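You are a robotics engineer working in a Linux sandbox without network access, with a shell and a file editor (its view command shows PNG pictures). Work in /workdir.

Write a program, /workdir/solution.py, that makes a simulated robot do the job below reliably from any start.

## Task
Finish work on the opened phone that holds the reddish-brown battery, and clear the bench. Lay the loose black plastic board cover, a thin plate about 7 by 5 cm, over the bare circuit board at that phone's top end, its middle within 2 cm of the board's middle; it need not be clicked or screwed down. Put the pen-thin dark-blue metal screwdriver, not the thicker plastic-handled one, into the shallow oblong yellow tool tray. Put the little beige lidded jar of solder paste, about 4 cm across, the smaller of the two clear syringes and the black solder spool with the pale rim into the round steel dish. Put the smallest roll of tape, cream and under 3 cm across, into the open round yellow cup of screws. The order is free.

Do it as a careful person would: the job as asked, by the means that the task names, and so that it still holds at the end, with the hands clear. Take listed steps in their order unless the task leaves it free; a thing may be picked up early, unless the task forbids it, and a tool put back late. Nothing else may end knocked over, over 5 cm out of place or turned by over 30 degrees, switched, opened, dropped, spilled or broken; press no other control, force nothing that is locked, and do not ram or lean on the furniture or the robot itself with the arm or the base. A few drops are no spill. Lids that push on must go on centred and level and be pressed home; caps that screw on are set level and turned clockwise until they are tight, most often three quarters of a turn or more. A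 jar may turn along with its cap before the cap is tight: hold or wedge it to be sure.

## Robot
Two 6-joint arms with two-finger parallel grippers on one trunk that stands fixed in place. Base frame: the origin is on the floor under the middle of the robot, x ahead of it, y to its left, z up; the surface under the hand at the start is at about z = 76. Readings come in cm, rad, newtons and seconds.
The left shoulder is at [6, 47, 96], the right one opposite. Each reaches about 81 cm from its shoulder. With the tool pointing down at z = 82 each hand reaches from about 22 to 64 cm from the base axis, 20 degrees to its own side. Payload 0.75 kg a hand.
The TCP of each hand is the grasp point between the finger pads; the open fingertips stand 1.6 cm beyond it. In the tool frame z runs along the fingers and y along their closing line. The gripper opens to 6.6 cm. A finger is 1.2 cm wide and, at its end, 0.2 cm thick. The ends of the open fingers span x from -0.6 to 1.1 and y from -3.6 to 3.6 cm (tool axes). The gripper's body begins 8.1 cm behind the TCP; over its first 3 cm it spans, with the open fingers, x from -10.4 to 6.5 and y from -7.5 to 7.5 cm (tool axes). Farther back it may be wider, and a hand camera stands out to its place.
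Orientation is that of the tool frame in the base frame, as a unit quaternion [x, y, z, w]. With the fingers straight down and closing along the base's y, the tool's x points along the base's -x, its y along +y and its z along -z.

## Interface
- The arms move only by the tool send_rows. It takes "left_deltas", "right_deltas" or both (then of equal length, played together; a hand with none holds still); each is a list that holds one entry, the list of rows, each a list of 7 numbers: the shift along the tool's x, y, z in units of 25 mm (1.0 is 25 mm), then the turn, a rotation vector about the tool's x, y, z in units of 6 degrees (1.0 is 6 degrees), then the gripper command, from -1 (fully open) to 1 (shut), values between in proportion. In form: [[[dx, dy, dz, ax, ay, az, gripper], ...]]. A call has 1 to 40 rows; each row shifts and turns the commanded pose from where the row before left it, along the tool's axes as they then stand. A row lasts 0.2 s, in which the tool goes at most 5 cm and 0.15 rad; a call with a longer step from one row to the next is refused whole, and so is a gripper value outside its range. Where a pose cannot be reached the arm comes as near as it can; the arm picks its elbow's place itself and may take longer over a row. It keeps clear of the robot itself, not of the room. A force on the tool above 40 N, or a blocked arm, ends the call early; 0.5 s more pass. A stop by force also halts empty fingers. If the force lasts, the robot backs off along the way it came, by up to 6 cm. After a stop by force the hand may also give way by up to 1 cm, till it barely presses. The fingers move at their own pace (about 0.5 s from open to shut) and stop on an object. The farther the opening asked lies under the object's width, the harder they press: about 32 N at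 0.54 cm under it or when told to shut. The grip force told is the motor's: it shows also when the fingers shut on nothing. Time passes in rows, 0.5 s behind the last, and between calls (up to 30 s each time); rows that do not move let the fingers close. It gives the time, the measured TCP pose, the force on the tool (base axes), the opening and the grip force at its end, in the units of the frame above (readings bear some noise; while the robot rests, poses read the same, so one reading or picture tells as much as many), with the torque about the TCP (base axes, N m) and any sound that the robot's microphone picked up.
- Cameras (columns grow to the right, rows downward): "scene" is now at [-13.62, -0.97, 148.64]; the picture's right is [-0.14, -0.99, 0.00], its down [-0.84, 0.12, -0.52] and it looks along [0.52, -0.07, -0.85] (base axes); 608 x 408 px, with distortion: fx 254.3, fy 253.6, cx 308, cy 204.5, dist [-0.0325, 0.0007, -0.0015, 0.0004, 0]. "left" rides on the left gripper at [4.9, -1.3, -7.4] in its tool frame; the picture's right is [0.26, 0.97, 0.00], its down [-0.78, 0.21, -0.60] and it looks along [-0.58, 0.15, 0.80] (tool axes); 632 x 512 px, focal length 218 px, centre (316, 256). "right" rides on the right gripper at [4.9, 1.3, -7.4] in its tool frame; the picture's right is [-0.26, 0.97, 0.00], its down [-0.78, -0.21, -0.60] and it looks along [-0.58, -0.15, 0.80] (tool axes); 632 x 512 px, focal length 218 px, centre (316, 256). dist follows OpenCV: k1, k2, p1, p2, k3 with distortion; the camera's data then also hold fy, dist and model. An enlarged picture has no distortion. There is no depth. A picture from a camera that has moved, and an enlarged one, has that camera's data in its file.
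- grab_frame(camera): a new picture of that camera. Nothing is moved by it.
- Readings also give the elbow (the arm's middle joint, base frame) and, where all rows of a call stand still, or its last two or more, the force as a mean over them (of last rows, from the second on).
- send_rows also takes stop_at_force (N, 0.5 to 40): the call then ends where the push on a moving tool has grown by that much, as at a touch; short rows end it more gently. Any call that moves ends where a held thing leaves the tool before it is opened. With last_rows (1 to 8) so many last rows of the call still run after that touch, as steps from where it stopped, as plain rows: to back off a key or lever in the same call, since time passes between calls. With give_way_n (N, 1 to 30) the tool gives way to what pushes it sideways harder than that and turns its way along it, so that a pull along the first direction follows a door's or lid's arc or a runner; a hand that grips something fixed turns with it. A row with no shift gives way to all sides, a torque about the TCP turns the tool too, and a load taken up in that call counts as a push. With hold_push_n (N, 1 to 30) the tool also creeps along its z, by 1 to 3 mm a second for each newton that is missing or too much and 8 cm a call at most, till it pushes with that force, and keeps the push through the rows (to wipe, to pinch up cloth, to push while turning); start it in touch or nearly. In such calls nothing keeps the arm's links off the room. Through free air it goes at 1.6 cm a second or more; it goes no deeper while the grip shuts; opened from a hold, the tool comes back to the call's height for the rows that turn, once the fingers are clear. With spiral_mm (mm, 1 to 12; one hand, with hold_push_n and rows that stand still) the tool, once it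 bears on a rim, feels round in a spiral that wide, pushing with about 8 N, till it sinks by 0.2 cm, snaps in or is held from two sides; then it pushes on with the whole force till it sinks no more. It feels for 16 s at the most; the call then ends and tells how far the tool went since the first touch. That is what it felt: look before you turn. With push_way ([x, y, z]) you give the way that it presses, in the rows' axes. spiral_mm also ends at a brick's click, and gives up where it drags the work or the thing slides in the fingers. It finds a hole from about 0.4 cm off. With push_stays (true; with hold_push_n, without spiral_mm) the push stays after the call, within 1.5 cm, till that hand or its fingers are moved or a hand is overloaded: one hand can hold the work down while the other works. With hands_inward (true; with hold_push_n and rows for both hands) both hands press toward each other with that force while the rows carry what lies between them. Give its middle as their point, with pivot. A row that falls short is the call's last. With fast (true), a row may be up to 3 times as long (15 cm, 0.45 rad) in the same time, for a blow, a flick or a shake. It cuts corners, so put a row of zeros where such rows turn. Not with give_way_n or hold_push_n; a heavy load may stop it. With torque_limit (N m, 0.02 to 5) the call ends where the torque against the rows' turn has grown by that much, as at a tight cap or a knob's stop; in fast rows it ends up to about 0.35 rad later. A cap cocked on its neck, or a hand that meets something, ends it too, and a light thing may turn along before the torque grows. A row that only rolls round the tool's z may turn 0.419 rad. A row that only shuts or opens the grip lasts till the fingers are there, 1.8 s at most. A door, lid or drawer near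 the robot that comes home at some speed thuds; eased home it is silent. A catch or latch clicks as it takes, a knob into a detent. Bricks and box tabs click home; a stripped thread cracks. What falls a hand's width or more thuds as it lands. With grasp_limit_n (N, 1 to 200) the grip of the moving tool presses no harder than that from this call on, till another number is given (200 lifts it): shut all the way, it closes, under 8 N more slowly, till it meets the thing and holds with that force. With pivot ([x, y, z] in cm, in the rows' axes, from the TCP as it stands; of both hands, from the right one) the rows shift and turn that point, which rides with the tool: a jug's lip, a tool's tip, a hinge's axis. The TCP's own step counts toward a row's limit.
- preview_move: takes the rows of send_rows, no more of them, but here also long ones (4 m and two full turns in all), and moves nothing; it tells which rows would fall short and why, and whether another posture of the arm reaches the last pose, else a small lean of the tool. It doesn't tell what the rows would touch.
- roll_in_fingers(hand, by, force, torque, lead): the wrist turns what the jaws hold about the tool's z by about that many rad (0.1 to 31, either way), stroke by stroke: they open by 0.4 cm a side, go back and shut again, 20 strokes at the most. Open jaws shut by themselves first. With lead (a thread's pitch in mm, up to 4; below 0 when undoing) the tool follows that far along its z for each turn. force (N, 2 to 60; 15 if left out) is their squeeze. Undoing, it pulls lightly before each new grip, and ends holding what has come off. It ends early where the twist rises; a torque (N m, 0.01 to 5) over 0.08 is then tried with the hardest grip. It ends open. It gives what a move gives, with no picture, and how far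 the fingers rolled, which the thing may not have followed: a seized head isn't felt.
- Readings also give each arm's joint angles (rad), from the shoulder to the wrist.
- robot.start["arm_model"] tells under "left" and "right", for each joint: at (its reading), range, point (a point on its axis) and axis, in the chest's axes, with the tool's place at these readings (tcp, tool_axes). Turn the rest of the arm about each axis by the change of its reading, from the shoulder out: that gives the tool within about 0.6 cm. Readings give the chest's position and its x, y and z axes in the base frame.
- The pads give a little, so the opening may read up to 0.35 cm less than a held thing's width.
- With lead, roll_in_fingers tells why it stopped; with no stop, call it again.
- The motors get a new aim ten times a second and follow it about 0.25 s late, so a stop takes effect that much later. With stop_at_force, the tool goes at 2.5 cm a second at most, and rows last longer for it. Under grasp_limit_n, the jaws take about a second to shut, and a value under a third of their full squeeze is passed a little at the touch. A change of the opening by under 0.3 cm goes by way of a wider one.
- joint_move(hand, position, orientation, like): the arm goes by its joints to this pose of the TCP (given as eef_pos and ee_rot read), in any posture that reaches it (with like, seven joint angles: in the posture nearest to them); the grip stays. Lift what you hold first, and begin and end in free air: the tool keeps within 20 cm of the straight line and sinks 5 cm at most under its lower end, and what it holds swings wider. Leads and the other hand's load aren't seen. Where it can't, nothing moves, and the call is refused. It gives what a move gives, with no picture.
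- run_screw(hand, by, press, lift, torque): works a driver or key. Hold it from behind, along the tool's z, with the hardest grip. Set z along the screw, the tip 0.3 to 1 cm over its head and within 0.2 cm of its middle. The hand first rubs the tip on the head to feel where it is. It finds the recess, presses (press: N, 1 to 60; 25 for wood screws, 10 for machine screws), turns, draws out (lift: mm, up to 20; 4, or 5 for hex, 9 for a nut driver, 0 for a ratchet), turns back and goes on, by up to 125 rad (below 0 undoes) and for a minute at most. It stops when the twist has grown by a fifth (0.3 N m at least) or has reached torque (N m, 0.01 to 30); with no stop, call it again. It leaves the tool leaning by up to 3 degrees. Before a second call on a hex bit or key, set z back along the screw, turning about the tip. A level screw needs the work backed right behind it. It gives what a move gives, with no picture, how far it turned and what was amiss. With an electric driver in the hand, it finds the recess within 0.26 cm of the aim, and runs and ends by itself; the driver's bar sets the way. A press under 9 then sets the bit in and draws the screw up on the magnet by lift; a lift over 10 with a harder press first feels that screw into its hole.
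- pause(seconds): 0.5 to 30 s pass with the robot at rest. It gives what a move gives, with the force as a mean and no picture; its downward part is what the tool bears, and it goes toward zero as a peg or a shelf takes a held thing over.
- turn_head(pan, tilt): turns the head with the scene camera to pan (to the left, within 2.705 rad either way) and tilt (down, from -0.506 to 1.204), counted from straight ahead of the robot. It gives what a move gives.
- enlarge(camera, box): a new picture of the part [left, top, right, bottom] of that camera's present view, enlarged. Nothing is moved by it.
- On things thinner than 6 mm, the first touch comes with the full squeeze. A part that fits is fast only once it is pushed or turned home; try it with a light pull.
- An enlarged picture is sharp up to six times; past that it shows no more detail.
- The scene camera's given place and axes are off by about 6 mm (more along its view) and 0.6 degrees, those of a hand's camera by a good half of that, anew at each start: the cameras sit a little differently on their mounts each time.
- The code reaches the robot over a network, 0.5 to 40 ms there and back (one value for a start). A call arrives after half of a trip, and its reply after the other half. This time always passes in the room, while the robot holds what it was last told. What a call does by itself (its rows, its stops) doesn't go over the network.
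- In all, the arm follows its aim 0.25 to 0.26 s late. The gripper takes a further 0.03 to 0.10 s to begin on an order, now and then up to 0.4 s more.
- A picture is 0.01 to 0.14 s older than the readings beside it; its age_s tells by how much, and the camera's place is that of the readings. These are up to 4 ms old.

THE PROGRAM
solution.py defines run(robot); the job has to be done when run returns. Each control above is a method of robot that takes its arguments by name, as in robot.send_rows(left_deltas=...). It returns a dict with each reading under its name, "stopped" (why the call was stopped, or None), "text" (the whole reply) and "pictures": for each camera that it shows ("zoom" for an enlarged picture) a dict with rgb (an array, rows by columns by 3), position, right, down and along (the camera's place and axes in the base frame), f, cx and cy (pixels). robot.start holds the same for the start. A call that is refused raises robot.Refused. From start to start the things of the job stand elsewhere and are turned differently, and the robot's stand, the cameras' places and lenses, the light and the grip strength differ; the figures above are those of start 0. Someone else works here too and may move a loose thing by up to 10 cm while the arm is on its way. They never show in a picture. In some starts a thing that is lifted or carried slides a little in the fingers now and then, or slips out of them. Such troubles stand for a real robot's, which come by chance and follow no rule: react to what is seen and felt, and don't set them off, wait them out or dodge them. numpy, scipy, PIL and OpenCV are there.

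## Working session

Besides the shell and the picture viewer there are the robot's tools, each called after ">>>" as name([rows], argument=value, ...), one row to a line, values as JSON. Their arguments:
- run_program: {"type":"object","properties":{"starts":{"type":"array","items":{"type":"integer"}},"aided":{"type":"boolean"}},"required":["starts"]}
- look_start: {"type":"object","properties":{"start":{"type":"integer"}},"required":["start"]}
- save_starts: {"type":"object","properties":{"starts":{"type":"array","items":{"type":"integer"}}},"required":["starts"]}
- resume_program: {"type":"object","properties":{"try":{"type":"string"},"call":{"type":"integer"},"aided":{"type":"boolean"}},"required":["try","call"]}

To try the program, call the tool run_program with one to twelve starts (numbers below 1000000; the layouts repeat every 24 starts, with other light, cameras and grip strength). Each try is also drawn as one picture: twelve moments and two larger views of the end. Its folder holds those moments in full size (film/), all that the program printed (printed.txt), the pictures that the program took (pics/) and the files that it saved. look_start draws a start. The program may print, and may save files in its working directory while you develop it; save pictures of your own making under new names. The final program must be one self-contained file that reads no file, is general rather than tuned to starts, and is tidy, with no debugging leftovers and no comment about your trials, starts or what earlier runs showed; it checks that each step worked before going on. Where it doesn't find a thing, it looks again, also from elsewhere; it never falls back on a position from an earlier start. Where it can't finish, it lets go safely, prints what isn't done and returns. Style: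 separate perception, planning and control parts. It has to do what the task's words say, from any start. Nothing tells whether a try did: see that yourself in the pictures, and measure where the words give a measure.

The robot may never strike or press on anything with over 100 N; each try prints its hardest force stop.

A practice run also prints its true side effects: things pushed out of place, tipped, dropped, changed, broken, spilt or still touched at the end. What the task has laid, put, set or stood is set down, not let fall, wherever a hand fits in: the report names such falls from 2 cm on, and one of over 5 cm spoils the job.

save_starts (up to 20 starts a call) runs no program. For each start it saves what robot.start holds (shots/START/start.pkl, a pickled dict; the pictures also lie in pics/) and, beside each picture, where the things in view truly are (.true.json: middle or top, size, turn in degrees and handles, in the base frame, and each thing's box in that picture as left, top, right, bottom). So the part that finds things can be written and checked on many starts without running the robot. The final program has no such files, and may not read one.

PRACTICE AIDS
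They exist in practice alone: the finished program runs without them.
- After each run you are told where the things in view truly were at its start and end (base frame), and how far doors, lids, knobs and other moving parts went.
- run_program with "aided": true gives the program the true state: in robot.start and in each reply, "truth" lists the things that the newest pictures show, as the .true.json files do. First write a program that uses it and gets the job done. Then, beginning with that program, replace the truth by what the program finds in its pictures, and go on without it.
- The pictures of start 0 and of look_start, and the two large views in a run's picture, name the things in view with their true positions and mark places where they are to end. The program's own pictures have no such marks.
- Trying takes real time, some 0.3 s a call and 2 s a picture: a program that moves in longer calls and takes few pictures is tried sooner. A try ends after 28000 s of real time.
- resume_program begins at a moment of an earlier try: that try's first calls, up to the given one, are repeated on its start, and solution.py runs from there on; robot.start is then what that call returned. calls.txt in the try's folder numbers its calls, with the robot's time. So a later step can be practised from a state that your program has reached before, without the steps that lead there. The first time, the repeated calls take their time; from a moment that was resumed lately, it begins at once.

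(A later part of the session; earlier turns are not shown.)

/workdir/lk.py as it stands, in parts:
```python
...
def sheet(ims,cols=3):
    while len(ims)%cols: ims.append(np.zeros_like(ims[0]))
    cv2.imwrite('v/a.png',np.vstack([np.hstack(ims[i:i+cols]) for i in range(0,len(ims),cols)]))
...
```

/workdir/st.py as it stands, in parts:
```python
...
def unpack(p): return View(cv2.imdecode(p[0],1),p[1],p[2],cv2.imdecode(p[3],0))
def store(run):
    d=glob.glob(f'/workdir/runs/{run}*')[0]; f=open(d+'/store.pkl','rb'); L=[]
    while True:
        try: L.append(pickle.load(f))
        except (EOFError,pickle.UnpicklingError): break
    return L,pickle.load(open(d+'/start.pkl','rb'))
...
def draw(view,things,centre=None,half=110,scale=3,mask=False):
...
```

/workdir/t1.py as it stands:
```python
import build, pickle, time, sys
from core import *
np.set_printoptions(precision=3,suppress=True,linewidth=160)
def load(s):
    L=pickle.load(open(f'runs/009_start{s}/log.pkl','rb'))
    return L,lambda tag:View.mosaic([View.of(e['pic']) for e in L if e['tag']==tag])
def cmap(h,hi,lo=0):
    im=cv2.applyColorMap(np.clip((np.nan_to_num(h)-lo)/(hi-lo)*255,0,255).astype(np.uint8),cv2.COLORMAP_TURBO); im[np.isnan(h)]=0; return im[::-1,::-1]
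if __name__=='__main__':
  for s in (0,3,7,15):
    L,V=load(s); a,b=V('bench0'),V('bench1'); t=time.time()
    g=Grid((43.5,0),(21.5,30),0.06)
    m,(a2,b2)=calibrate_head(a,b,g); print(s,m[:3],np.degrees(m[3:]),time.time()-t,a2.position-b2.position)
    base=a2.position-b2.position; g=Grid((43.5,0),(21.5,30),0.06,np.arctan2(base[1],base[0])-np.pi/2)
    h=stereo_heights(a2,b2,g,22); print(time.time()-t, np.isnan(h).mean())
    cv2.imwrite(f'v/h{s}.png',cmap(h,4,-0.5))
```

View /workdir/runs/036_start48/film.png

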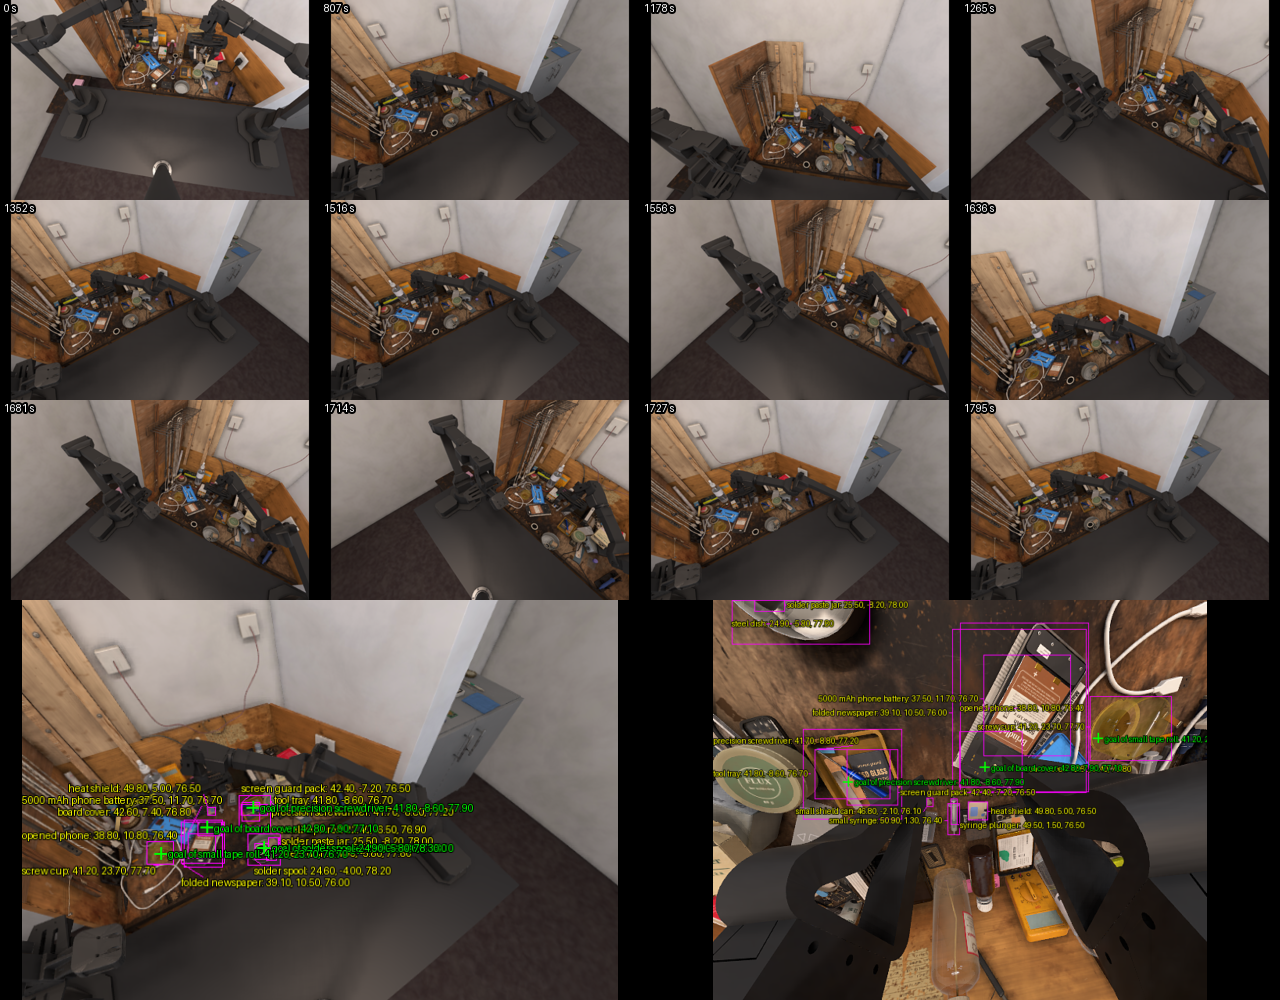

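```bash
cd /workdir && awk -F'[][ ]' '$2>=96 && $2<=112' runs/036_start48/log.txt | cut -c1-200 | tail -22; echo ....; awk -F'[][ ]' '$2>=160 && $2<=208' runs/036_start48/log.txt | cut -c1-230; echo ....;  awk -F'[][ ]' '$2>=300 && $2<=358' runs/036_start48/log.txt | grep -v found | cut -c1-230
```

```text
[96 190]   look left  None jump 0.02 0.1 res 0.01 0.0 at [36.    0.49 89.82] tilt 14.7->15 xh -167.5 0.8s
[96 190] TROUBLE in run : forced tumble
[96 190] TROUBLE in attempt : forced tumble
[97 196]   move left [  3.  26. 104.] tilt 0.0->-97 xh 82.6 off [-0.1   0.13  0.3 ] [-0.4  0.1  0.2] F [-1.4, -13.4, 5.2] gap 4.67
[109 200] SURVEY 3 gain [0.76 0.76 0.78] 1.4s
[109 200]   found opened phone [38.63 10.46 76.  ] yaw 324.9 pitch 0.0 sc 0.58 [0.58]
[109 200]   found tool tray [41.69 -8.62 76.  ] yaw -0.3 pitch 0.0 sc 0.60 [0.6]
[109 200]   found steel dish [27.83 -6.09 76.  ] yaw 0.0 pitch 0.0 sc 0.71 [0.71]
[109 200]   found screw cup [41.15 23.5  76.  ] yaw 0.0 pitch 0.0 sc 0.26 [0.26, 0.18]
[109 200]   found screwdriver [41.79 -8.63 77.28] yaw 36.3 pitch 0.0 sc 0.55 [0.55, 0.39]
[109 200]   found small tape roll [27.15 -7.42 76.15] yaw 0.0 pitch 0.0 sc 0.76 [0.76]
[109 200]   found board cover [29.95  3.95 76.  ] yaw 90.0 pitch 0.0 sc 0.59 [0.59, 0.15, 0.13]
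[109 200]   found small syringe [49.88  0.25 77.52] yaw 2.9 pitch 20.4 sc 0.65 [0.65]
[109 200]   found solder paste jar [26.49 11.92 76.  ] yaw 0.0 pitch 0.0 sc 0.66 [0.66]
[109 200]   found solder spool [54.88  0.35 76.  ] yaw 0.0 pitch 0.0 sc 0.82 [0.82]
[109 200] ATTEMPT small tape roll 2 rss 359 peak 513
[109 200] PLAN small tape roll left costs 0.90 2.84 pick [27.22 -7.22 78.18] tilt 27.0->-108 xh 72.0 put [40.39 23.17 80.67] tilt 45.0->24 xh -156.0 [0.  0.  2.8] 12.9s
[109 200] TROUBLE in run : the left hand has no clear way to the small tape roll
[109 200] TROUBLE in attempt : the left hand has no clear way to the small tape roll
....
[171 311] SURVEY 5 gain [0.75 0.74 0.76] 1.3s
[171 311]   found opened phone [38.64 10.47 76.  ] yaw 325.1 pitch 0.0 sc 0.59 [0.59]
[171 311]   found tool tray [41.71 -8.62 76.  ] yaw -0.3 pitch 0.0 sc 0.60 [0.6]
[171 311]   found steel dish [27.83 -6.07 76.  ] yaw 0.0 pitch 0.0 sc 0.72 [0.72]
[171 311]   found screw cup [41.2 23.5 76. ] yaw 0.0 pitch 0.0 sc 0.25 [0.25, 0.17]
[171 311]   found screwdriver [41.79 -8.63 77.28] yaw 35.9 pitch 0.0 sc 0.55 [0.55, 0.4]
[171 311]   found small tape roll [27.15 -7.42 76.15] yaw 0.0 pitch 0.0 sc 0.75 [0.75]
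[171 311]   found board cover [42.47  7.32 76.62] yaw 56.5 pitch 0.0 sc 0.50 [0.5, 0.15]
[171 311]   found small syringe [49.87  0.25 77.52] yaw 2.9 pitch 20.4 sc 0.65 [0.65]
[171 311]   found solder paste jar [26.49 11.94 76.  ] yaw 0.0 pitch 0.0 sc 0.65 [0.65]
[171 311]   found solder spool [54.88  0.35 76.  ] yaw 0.0 pitch 0.0 sc 0.84 [0.84]
[171 311] ATTEMPT small syringe 1 rss 398 peak 513
[171 311] PLAN small syringe right costs 0.45 3.36 pick [50.   -0.16 78.78] tilt 28.3->49 xh -177.1 put [29.92 -5.52 77.87] tilt 0.0->0 xh -88.3 [2.1  0.   0.65] 3.9s
[172 342]   grip right (2.45,) -> 2.45 0.2 [  2.98 -26.19 104.56] tilt 1.3->92 xh -82.6 F [-1.1, 5.0, 4.8]
[173 348]   move right [50.   -0.16 83.78] tilt 28.3->49 xh -177.1 off [-0.16 -0.08 -0.15] [ 0.1  0.4 -0.1] F [4.9, 6.0, 6.0] gap 2.45
[174 348]   look right  None jump 0.07 0.2 res 0.03 0.1 at [49.89 -0.26 83.68] tilt 28.0->49 xh -177.4 0.6s
[174 348]   confirm small syringe [50.04  0.22 77.52] yaw 1.8 pitch 20.4 sc 0.61 | from small syringe [49.87  0.25 77.52] yaw 2.9 pitch 20.4 sc 0.65 [(174, [50.8, 0.3, 77.5], -88.0, 19)] 0.0s
[175 350]   move right [50.17 -0.19 80.58] tilt 28.3->47 xh -178.2 off [-0.09 -0.21 -0.26] [-0.4  0.3 -0.3] F [3.7, 4.4, 5.2] gap 2.45
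[176 350]   look right  None jump 0.05 0.1 res 0.02 0.1 at [50.13 -0.41 80.34] tilt 27.7->47 xh -178.4 0.5s
[176 350]   confirm small syringe [49.99  0.2  77.52] yaw 1.3 pitch 20.4 sc 0.64 | from small syringe [50.04  0.22 77.52] yaw 1.8 pitch 20.4 sc 0.61 [(176, [50.8, 0.3, 77.5], -88.0, 19)] 0.1s
[177 352]   move right [50.17 -0.19 79.58] tilt 28.3->47 xh -178.2 off [-0.06 -0.21 -0.29] [-0.7  0.3  0. ] F [-6.9, -6.5, 3.3] gap 2.45
[179 355]   grip right (0, 32) -> 0.04 24.1 [50.14 -0.23 78.84] tilt 28.0->47 xh -178.1 F [-5.2, -3.7, 3.8]
[180 356]   grip right (2.45,) -> 2.38 0.0 [50.1  -0.33 78.67] tilt 27.7->47 xh -178.1 F [-9.7, -8.8, 3.8]
[181 358]   move right [50.1  -0.33 83.67] tilt 27.7->47 xh -178.1 off [-0.16 -0.22 -0.69] [-0.5  0.4 -0. ] F [2.3, 2.3, -9.3] gap 2.38
[182 358]   look right  None jump 0.12 0.1 res 0.05 0.1 at [49.92 -0.55 82.87] tilt 27.0->47 xh -177.8 0.6s
[182 358] TROUBLE in run : the fingers got no good hold of the small syringe
[182 358] TROUBLE in attempt : the fingers got no good hold of the small syringe
[183 365]   move right [  3. -26. 104.] tilt 0.0->98 xh -82.6 off [-0.05 -0.02  0.47] [0.7 0.2 0.4] F [-2.5, 10.9, 2.9] gap 2.38
[195 369] SURVEY 6 gain [0.74 0.74 0.76] 1.5s
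[195 369]   found opened phone [38.65 10.46 76.  ] yaw 325.1 pitch 0.0 sc 0.58 [0.58]
[195 369]   found tool tray [41.71 -8.62 76.  ] yaw -0.3 pitch 0.0 sc 0.60 [0.6]
[195 369]   found steel dish [27.85 -6.09 76.  ] yaw 0.0 pitch 0.0 sc 0.72 [0.72]
[195 369]   found screw cup [41.14 23.52 76.  ] yaw 0.0 pitch 0.0 sc 0.26 [0.26, 0.17]
[195 369]   found screwdriver [41.78 -8.64 77.28] yaw 36.3 pitch 0.0 sc 0.55 [0.55, 0.4]
[195 369]   found small tape roll [27.15 -7.42 76.15] yaw 0.0 pitch 0.0 sc 0.74 [0.74]
[195 369]   found board cover [42.37  7.29 76.78] yaw 56.0 pitch 0.0 sc 0.51 [0.51, 0.14]
[195 369]   found small syringe [50.13  0.67 76.5 ] yaw 1.1 pitch 0.0 sc 0.54 [0.54]
[195 369]   found solder paste jar [26.51 11.94 76.  ] yaw 0.0 pitch 0.0 sc 0.65 [0.65]
[195 369]   found solder spool [55.69  0.3  76.  ] yaw 0.0 pitch 0.0 sc 0.83 [0.83]
[195 369] ATTEMPT small syringe 2 rss 368 peak 513
[195 369] PLAN small syringe right costs 6.12 4.07 pick [49.77  1.07 77.86] tilt 22.3->63 xh -2.4 put [30.02 -5.45 77.77] tilt 14.1->-40 xh -86.7 [2.4  0.3  0.65] 3.3s
[196 398]   grip right (2.45,) -> 2.38 0.1 [  2.97 -26.25 104.46] tilt 0.7->103 xh -82.1 F [-0.2, 4.4, -0.6]
[197 405]   move right [49.77  1.07 82.86] tilt 22.3->63 xh -2.4 off [ 0.03  0.06 -0.  ] [ 0.4 -0.1  0.1] F [5.9, 7.7, 5.2] gap 2.38
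[198 405]   look right  None jump 0.16 0.8 res 0.01 0.3 at [49.65  1.08 82.92] tilt 23.1->65 xh -2.1 0.7s
[198 405]   confirm small syringe [50.08  0.63 76.5 ] yaw 0.5 pitch 0.0 sc 0.81 | from small syringe [50.13  0.67 76.5 ] yaw 1.1 pitch 0.0 sc 0.54 [(198, [50.7, 0.7, 76.4], -89.0, 0)] 0.0s
[199 407]   move right [49.72  1.04 79.66] tilt 22.3->63 xh -2.9 off [ 0.03 -0.2  -0.07] [-0.1  0.1 -0.2] F [2.3, 1.5, 5.1] gap 2.38
[200 407]   look right  None jump 0.03 0.1 res 0.01 0.2 at [49.75  0.84 79.61] tilt 22.2->63 xh -3.1 0.5s
[200 407]   confirm small syringe [50.04  0.63 76.5 ] yaw 1.1 pitch 0.0 sc 0.71 | from small syringe [50.08  0.63 76.5 ] yaw 0.5 pitch 0.0 sc 0.81 [(200, [50.7, 0.7, 76.4], -89.0, 0)] 0.1s
[201 409]   move right [49.72  1.04 78.66] tilt 22.3->63 xh -2.9 off [-0.13 -0.16 -0.26] [-0.4  0.6 -0.1] F [-18.5, -19.8, 5.0] gap 2.38
[203 411]   grip right (0, 32) -> 0.0 25.5 [49.77  1.01 78.35] tilt 22.3->63 xh -3.2 F [-4.6, -5.3, 6.4]
[204 412]   grip right (2.45,) -> 2.4 0.1 [49.66  1.18 78.24] tilt 22.5->64 xh -2.7 F [6.5, 7.1, 4.2]
[205 415]   move right [49.66  1.18 83.24] tilt 22.5->64 xh -2.7 off [-0.2  -0.14 -0.8 ] [-0.6  0.8  0. ] F [-3.4, -3.6, -9.3] gap 2.4
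[206 415]   look right  None jump 0.04 0.1 res 0.02 0.2 at [49.48  1.08 82.42] tilt 21.7->65 xh -2.6 0.6s
[206 415] TROUBLE in run : the fingers got no good hold of the small syringe
[206 415] TROUBLE in attempt : the fingers got no good hold of the small syringe
[207 422]   move right [  3. -26. 104.] tilt 0.0->98 xh -82.6 off [-0.1   0.16  0.62] [1.5 0.5 0.4] F [-0.8, 12.6, 5.9] gap 2.4
....
[300 640]   move right [55.51  0.05 79.85] tilt 33.0->48 xh -132.0 off [-0.   -0.1  -0.21] [-0.2  0.3 -0.1] F [-24.7, -21.0, 3.8] gap 5.56
[303 644]   grip right (0, 32) -> 3.98 33.1 [55.56 -0.01 78.97] tilt 32.8->47 xh -132.1 F [-22.3, -20.5, 4.7]
[304 646]   move right [55.56 -0.01 80.96] tilt 32.8->47 xh -132.1 off [-0.19 -0.28 -1.26] [-0.9  0.8  0. ] F [4.0, 4.9, -8.3] gap 3.98
[305 648]   move right [55.37 -0.29 85.  ] tilt 31.6->47 xh -132.0 off [-0.29 -0.3  -1.61] [-1.1  0.9  0.1] F [-2.0, -2.4, -9.1] gap 3.98
[306 657]   move right [29.5  4.5 80. ] tilt 25.8->160 xh 160.3 off [ 0.24 -0.07  0.2 ] [-0.1 -0.3 -0.2] F [6.2, 6.9, 4.2] gap 3.98
[306 657] TUMBLE solder spool [29.5  4.5 80. ] tilt 25.8->160 xh 160.3 55.97392384425884
[307 658]   grip right (6.05,) -> 6.11 0.1 [29.64  4.39 80.05] tilt 25.7->160 xh 160.1 F [-4.3, -6.5, 4.5]
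[308 662] STOPPED send_rows stopped in row 17 (right hand): the force on the tool passed its limit at 40 N (the readings are from after the stop); the commanded pose is now the measured one
[308 662] TROUBLE in follow : the right arm stopped: stopped in row 17 (right hand): the force on the tool passed its limit at 40 N (the readings are from after the stop); the commanded pose is now the measured one
[310 664]   grip right (0, 32) -> 0.0 25.7 [39.54  2.73 85.32] tilt 9.4->122 xh -173.1 F [-0.9, -1.8, 0.3]
[312 666]   grip right (4.6,) -> 4.58 0.2 [39.55  2.75 85.36] tilt 9.4->122 xh -173.1 F [-6.8, -9.6, -2.8]
[313 668]   move right [39.55  2.75 90.36] tilt 9.4->122 xh -173.1 off [-0.02  0.01 -0.04] [-0.1  0.1 -0.2] F [-19.6, -26.6, -5.3] gap 4.58
[314 668]   look right  None jump 0.18 0.4 res 0.04 0.3 at [39.43  2.61 90.28] tilt 9.3->125 xh -173.0 0.8s
[314 668] TROUBLE in run : the right arm stopped: stopped in row 17 (right hand): the force on the tool passed its limit at 40 N (the readings are from after the stop); the commanded pose is now the measured one
[314 668] TROUBLE in attempt : the right arm stopped: stopped in row 17 (right hand): the force on the tool passed its limit at 40 N (the readings are from after the stop); the commanded pose is now the measured one
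[314 668] TROUBLE in follow : the right hand's way is out of reach
[314 668] TROUBLE in follow : the right hand's way is out of reach
[314 668] TROUBLE in follow : the right hand's way is out of reach
[326 674] SURVEY 12 gain [0.67 0.69 0.73] 1.3s
[326 674] ATTEMPT solder spool 2 rss 440 peak 513
[326 674] PLAN solder spool right costs 0.12 4.59 pick [25.66  5.39 78.19] tilt 10.0->120 xh 120.0 put [27.57 -4.64 78.34] tilt 10.0->96 xh 96.0 [-0.3   1.8   0.15] 7.8s
[326 674] TROUBLE in run : the right hand has no clear way to the solder spool
[326 674] TROUBLE in attempt : the right hand has no clear way to the solder spool
[344 710] TROUBLE in follow : the right hand's way is out of reach
[344 710] TROUBLE in follow : the right hand's way is out of reach
[344 710] TROUBLE in follow : the right hand's way is out of reach
[356 718] SURVEY 13 gain [0.65 0.67 0.73] 1.3s
[356 718] ATTEMPT small tape roll 3 rss 376 peak 513
[356 718] TROUBLE in plan : no hand can bring the small tape roll to the screw cup
[356 718] TROUBLE in attempt : no hand can bring the small tape roll to the screw cup
```

```bash
cd /workdir && python3 - <<'E'
from st import *
L,s=store('036_start48')
print(np.array(s['arm_model']['right']['range']))
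for e in L:
    if e['what']=='move' and 300<=e['n']<=315: print(e['n'],e['hand'],e['q0'],e['q'],e['aim'])
E
grep -c "ATTEMPT small syringe 1" runs/0[23]*/log.txt | awk -F: '{s+=$2} END {print s}'; grep -l "TROUBLE in run.*small syringe" runs/0[23]*/log.txt; sed -n '305,316p' runs/036_start48/calls.txt | cut -c1-200
```

```text
[[-3.054  3.054]
 [-1.815  1.222]
 [ 0.     0.   ]
 [ 0.035  3.107]
 [-3.054  3.054]
 [-1.833  2.199]
 [-3.054  3.054]]
300 right [ 0.744  1.008  0.87   0.098  0.67  -0.198] [ 0.743  1.036  0.858  0.101  0.666 -0.199] [ 0.744  1.032  0.862  0.102  0.66  -0.201]
304 right [ 0.743  1.05   0.855  0.102  0.653 -0.201] [ 0.743  1.034  0.853  0.095  0.691 -0.196] [ 0.743  1.016  0.852  0.099  0.689 -0.197]
305 right [ 0.743  1.034  0.853  0.095  0.691 -0.196] [ 0.743  0.975  0.834  0.085  0.794 -0.187] [ 0.743  0.959  0.819  0.087  0.8   -0.185]
306 right [ 0.743  0.975  0.834  0.085  0.794 -0.187] [0.991 1.037 0.795 0.458 1.418 1.187] [0.993 1.04  0.797 0.464 1.417 1.184]
313 right [0.927 1.011 0.615 0.176 1.443 0.739] [0.927 1.03  0.411 0.175 1.627 0.771] [0.927 1.026 0.418 0.176 1.622 0.766]
33
runs/036_start48/log.txt
305 647.9 s send_rows
306 656.6 s send_rows
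307 657.8 s send_rows
308 662.0 s send_rows
309 662.8 s joint_move
310 664.1 s send_rows
311 664.9 s send_rows
312 666.0 s send_rows
313 668.2 s send_rows
314 668.2 s grab_frame
315 671.5 s turn_head
316 671.5 s grab_frame
```

```bash
cd /workdir && cat lk.py | head -40; python3 - <<'E'
from st import *
from lk import sheet
L,s=store('036_start48')
ims=[]
for e in L:
    if e['what']=='look' and e['n'] in (174,176,182,198,200,206):
        v=unpack(e['view']); ims.append(draw(v,[],np.array([51.,0.3,77]),90,3)); print(e['n'],{k:(t['centre'],t.get('yaw'),t.get('tilt')) for k,t in e['truth'].items() if 'syringe' in k or 'spool' in k})
sheet(ims,3)
E
```

```text
from st import *
def looks(run):
    L,s=store(run); out=[]
    for e in L:
        if e['what']=='look': e['seen']=[]; out.append(e)
        if e['what']=='seen' and out: out[-1]['seen'].append(Thing(KINDS[e['kind']],e['position'],e['yaw'],e['pitch'],e['score']))
    return out
def tile(e,half=130,scale=2,extra=()):
    v=unpack(e['view']); c=carry(e['tool'],[0,0,4.0]); im=draw(v,e['seen']+list(extra),c,half,scale,mask=False)
    cv2.putText(im,'%d'%e['n'],(5,20),0,0.7,(0,255,255),2); return im
def sheet(ims,cols=3):
    while len(ims)%cols: ims.append(np.zeros_like(ims[0]))
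    cv2.imwrite('v/a.png',np.vstack([np.hstack(ims[i:i+cols]) for i in range(0,len(ims),cols)]))
if __name__=='__main__':
    ims=[]
    for a in sys.argv[1:]:
        run,ns=a.split(':'); E=looks(run)
        ims+=[tile(e) for e in E if str(e['n']) in ns.split(',')]
    sheet(ims)
174 {'solder spool': ([54.6, 0.9, 77.5], -90.0, 0), 'small syringe': ([50.8, 0.3, 77.5], -88.0, 19), 'syringe plunger': ([49.4, 0.3, 77.1], None, None)}
176 {'solder spool': ([54.6, 0.9, 77.5], -90.0, 0), 'small syringe': ([50.8, 0.3, 77.5], -88.0, 19), 'syringe plunger': ([49.4, 0.3, 77.1], None, None)}
182 {'solder spool': ([55.4, 0.8, 77.5], -93.0, 0), 'small syringe': ([50.7, 0.7, 76.4], -89.0, 0), 'syringe plunger': ([49.3, 0.7, 76.5], None, None)}
198 {'solder spool': ([55.4, 0.8, 77.5], -93.0, 0), 'small syringe': ([50.7, 0.7, 76.4], -89.0, 0), 'syringe plunger': ([49.3, 0.7, 76.5], None, None)}
200 {'solder spool': ([55.4, 0.8, 77.5], -93.0, 0), 'small syringe': ([50.7, 0.7, 76.4], -89.0, 0), 'syringe plunger': ([49.3, 0.7, 76.5], None, None)}
206 {'solder spool': ([55.4, 0.8, 77.5], -93.0, 0), 'small syringe': ([50.9, 1.3, 76.4], -99.0, 0), 'syringe plunger': ([49.5, 1.5, 76.5], None, None)}
```

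View /workdir/v/a.png

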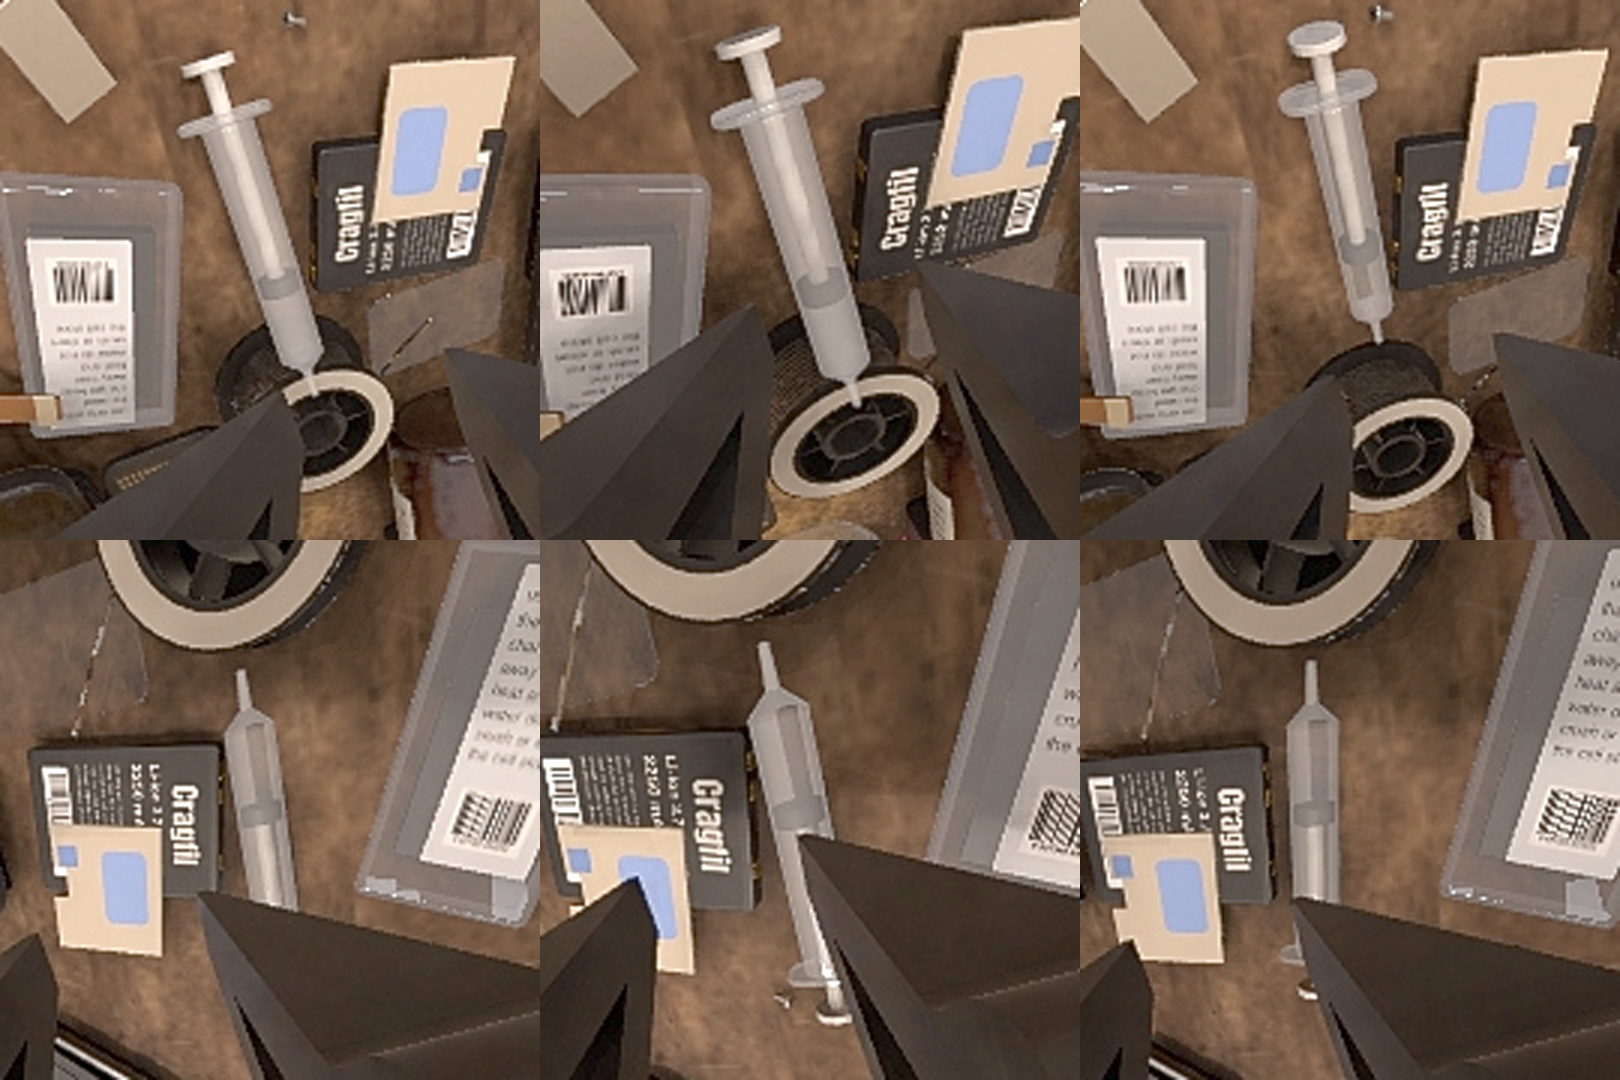

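```bash
cd /workdir && for f in runs/02[5-9]*/log.txt runs/03*/log.txt; do awk -v f=$f '/ATTEMPT small syringe/{a=1;n=0} /ATTEMPT (sol|scr|boa|small tape)/{a=0} a&&/confirm small syringe/{c=$0; sub(/.*confirm small syringe /,"",c); sub(/\| from.*sc [0-9.]+ \[/,"|",c)} a&&/PLAN/{p=$0; sub(/.*costs /,"",p)} a&&/grip .* \(0, 32\)/&&n==0{g=$0; sub(/.*-> /,"",g); n=1; print substr(f,6,13), substr(c,1,85), "G", substr(g,1,52), "P", substr(p,1,10)}' $f; done | cut -c1-200
```

```text
025_start51/l [49.81 -9.66 77.55] yaw 2.4 pitch 20.4 sc 0.70 |(171, [50.7, -9.7, 77.5], -88.0, 19)] G 0.74 31.1 [49.8  -9.71 79.04] tilt 20.6->2 xh -177.4 P 0.02 1.62 
025_start54/l [50.04  0.22 77.55] yaw 1.8 pitch 20.4 sc 0.65 |(150, [50.8, 0.3, 77.5], -88.0, 19)]  G 0.83 31.0 [50.2  -0.   78.72] tilt 28.3->48 xh -178. P 0.58 1.61 
025_start72/l [50.01  0.25 77.55] yaw 1.5 pitch 20.4 sc 0.62 |(147, [50.8, 0.3, 77.5], -88.0, 19)]  G 0.79 23.0 [50.11 -0.18 78.87] tilt 28.6->48 xh -177. P 0.45 1.61 
025_start84/l [50.03  0.25 77.51] yaw 2.3 pitch 19.7 sc 0.62 |(148, [50.8, 0.3, 77.5], -88.0, 19)]  G 0.83 32.7 [50.19 -0.18 78.61] tilt 28.0->48 xh -178. P 0.44 1.61 
025_start87/l [49.91  0.2  77.58] yaw 2.0 pitch 21.2 sc 0.63 |(150, [50.8, 0.3, 77.5], -88.0, 19)]  G 0.82 32.4 [49.98 -0.27 78.7 ] tilt 28.7->47 xh -177. P 0.59 1.61 
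025_start99/l [49.95 -9.75 77.48] yaw 2.5 pitch 19.0 sc 0.69 |(148, [50.7, -9.7, 77.5], -88.0, 19)] G 0.78 33.1 [50.07 -9.89 78.66] tilt 21.4->30 xh -177. P 0.10 1.61 
027_start102/ [50.07  0.18 77.51] yaw 2.1 pitch 19.7 sc 0.63 |(149, [50.8, 0.3, 77.5], -88.0, 19)]  G 0.79 32.8 [50.38 -0.23 78.81] tilt 27.9->49 xh -177. P 0.73 1.67 
027_start105/ [49.91  0.16 77.55] yaw 2.3 pitch 20.4 sc 0.64 |(147, [50.8, 0.3, 77.5], -88.0, 19)]  G 0.77 30.3 [50.18 -0.33 78.71] tilt 28.3->48 xh -177. P 0.49 1.74 
027_start108/ [50.15  0.23 77.48] yaw 2.1 pitch 19.0 sc 0.65 |(151, [50.8, 0.3, 77.5], -88.0, 19)]  G 0.82 25.9 [50.25 -0.13 78.7 ] tilt 27.4->50 xh -178. P 0.47 1.61 
027_start111/ [49.84  0.27 77.55] yaw 1.2 pitch 20.4 sc 0.61 |(181, [50.8, 0.3, 77.5], -88.0, 19)]  G 0.82 27.2 [50.05 -0.1  78.81] tilt 28.3->48 xh -177. P 0.44 1.74 
027_start114/ [50.13  0.18 77.55] yaw 2.2 pitch 20.4 sc 0.66 |(154, [50.8, 0.3, 77.5], -88.0, 19)]  G 0.8 32.1 [50.36 -0.26 78.78] tilt 28.5->47 xh -178.4 P 0.54 1.75 
027_start117/ [49.96  0.22 77.55] yaw 2.5 pitch 20.4 sc 0.74 |(148, [50.8, 0.3, 77.5], -88.0, 19)]  G 0.75 31.3 [49.5   0.58 78.75] tilt 32.3->22 xh -179. P 0.30 1.76 
034_start127/ [49.94 -4.73 77.51] yaw 2.0 pitch 19.7 sc 0.62 |(152, [50.8, -4.7, 77.5], -88.0, 19)] G 0.78 22.9 [50.07 -4.92 78.75] tilt 22.0->29 xh -178. P 0.16 1.65 
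034_start147/ [49.94 -9.72 77.48] yaw 2.6 pitch 19.0 sc 0.70 |(148, [50.7, -9.7, 77.5], -88.0, 19)] G 0.76 23.1 [50.11 -9.67 78.69] tilt 19.0->2 xh -177.7 P 0.07 1.61 
034_start150/ [49.93  0.3  77.55] yaw 1.5 pitch 20.4 sc 0.64 |(152, [50.8, 0.3, 77.5], -88.0, 19)]  G 0.82 30.9 [50.2  -0.08 78.68] tilt 28.3->48 xh -177. P 0.49 1.61 
034_start151/ [50.02 -4.74 77.51] yaw 1.8 pitch 19.7 sc 0.64 |(176, [50.8, -4.7, 77.5], -88.0, 19)] G 0.84 21.2 [50.32 -5.11 78.74] tilt 27.9->48 xh -178. P 0.80 1.65 
034_start152/ [50.03 -4.7  77.48] yaw 2.1 pitch 19.0 sc 0.64 |(147, [50.8, -4.7, 77.5], -88.0, 19)] G 0.77 32.9 [50.22 -4.92 78.74] tilt 21.8->30 xh -177. P 0.17 1.78 
034_start167/ [49.88 -4.69 77.55] yaw 2.3 pitch 20.4 sc 0.65 |(179, [50.8, -4.7, 77.5], -88.0, 19)] G 0.78 33.0 [50.07 -4.92 78.81] tilt 22.8->29 xh -178. P 0.14 1.61 
036_start48/l [49.99  0.2  77.52] yaw 1.3 pitch 20.4 sc 0.64 |(176, [50.8, 0.3, 77.5], -88.0, 19)]  G 0.04 24.1 [50.14 -0.23 78.84] tilt 28.0->47 xh -178. P 0.45 3.36 
036_start48/l [50.04  0.63 76.5 ] yaw 1.1 pitch 0.0 sc 0.71 |(200, [50.7, 0.7, 76.4], -89.0, 0)] 0. G 0.0 25.5 [49.77  1.01 78.35] tilt 22.3->63 xh -3.2 F P 6.12 4.07 
036_start49/l [49.92  0.36 77.45] yaw 2.2 pitch 19.0 sc 0.65 |(182, [50.8, 0.3, 77.5], -88.0, 19)]  G 0.79 32.7 [50.05  0.29 78.81] tilt 26.9->51 xh -177. P 0.90 1.71 
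036_start50/l [50.03  0.24 77.48] yaw 1.6 pitch 19.7 sc 0.64 |(179, [50.8, 0.3, 77.5], -88.0, 19)]  G 0.81 32.1 [49.63  0.04 78.46] tilt 28.4->47 xh -0.6  P 0.55 2.02 
036_start51/l [49.84 -9.69 77.52] yaw 2.4 pitch 20.4 sc 0.67 |(177, [50.7, -9.7, 77.5], -88.0, 19)] G 0.76 31.6 [49.9  -9.68 78.8 ] tilt 20.4->1 xh -178.5 P 0.02 1.62 
```

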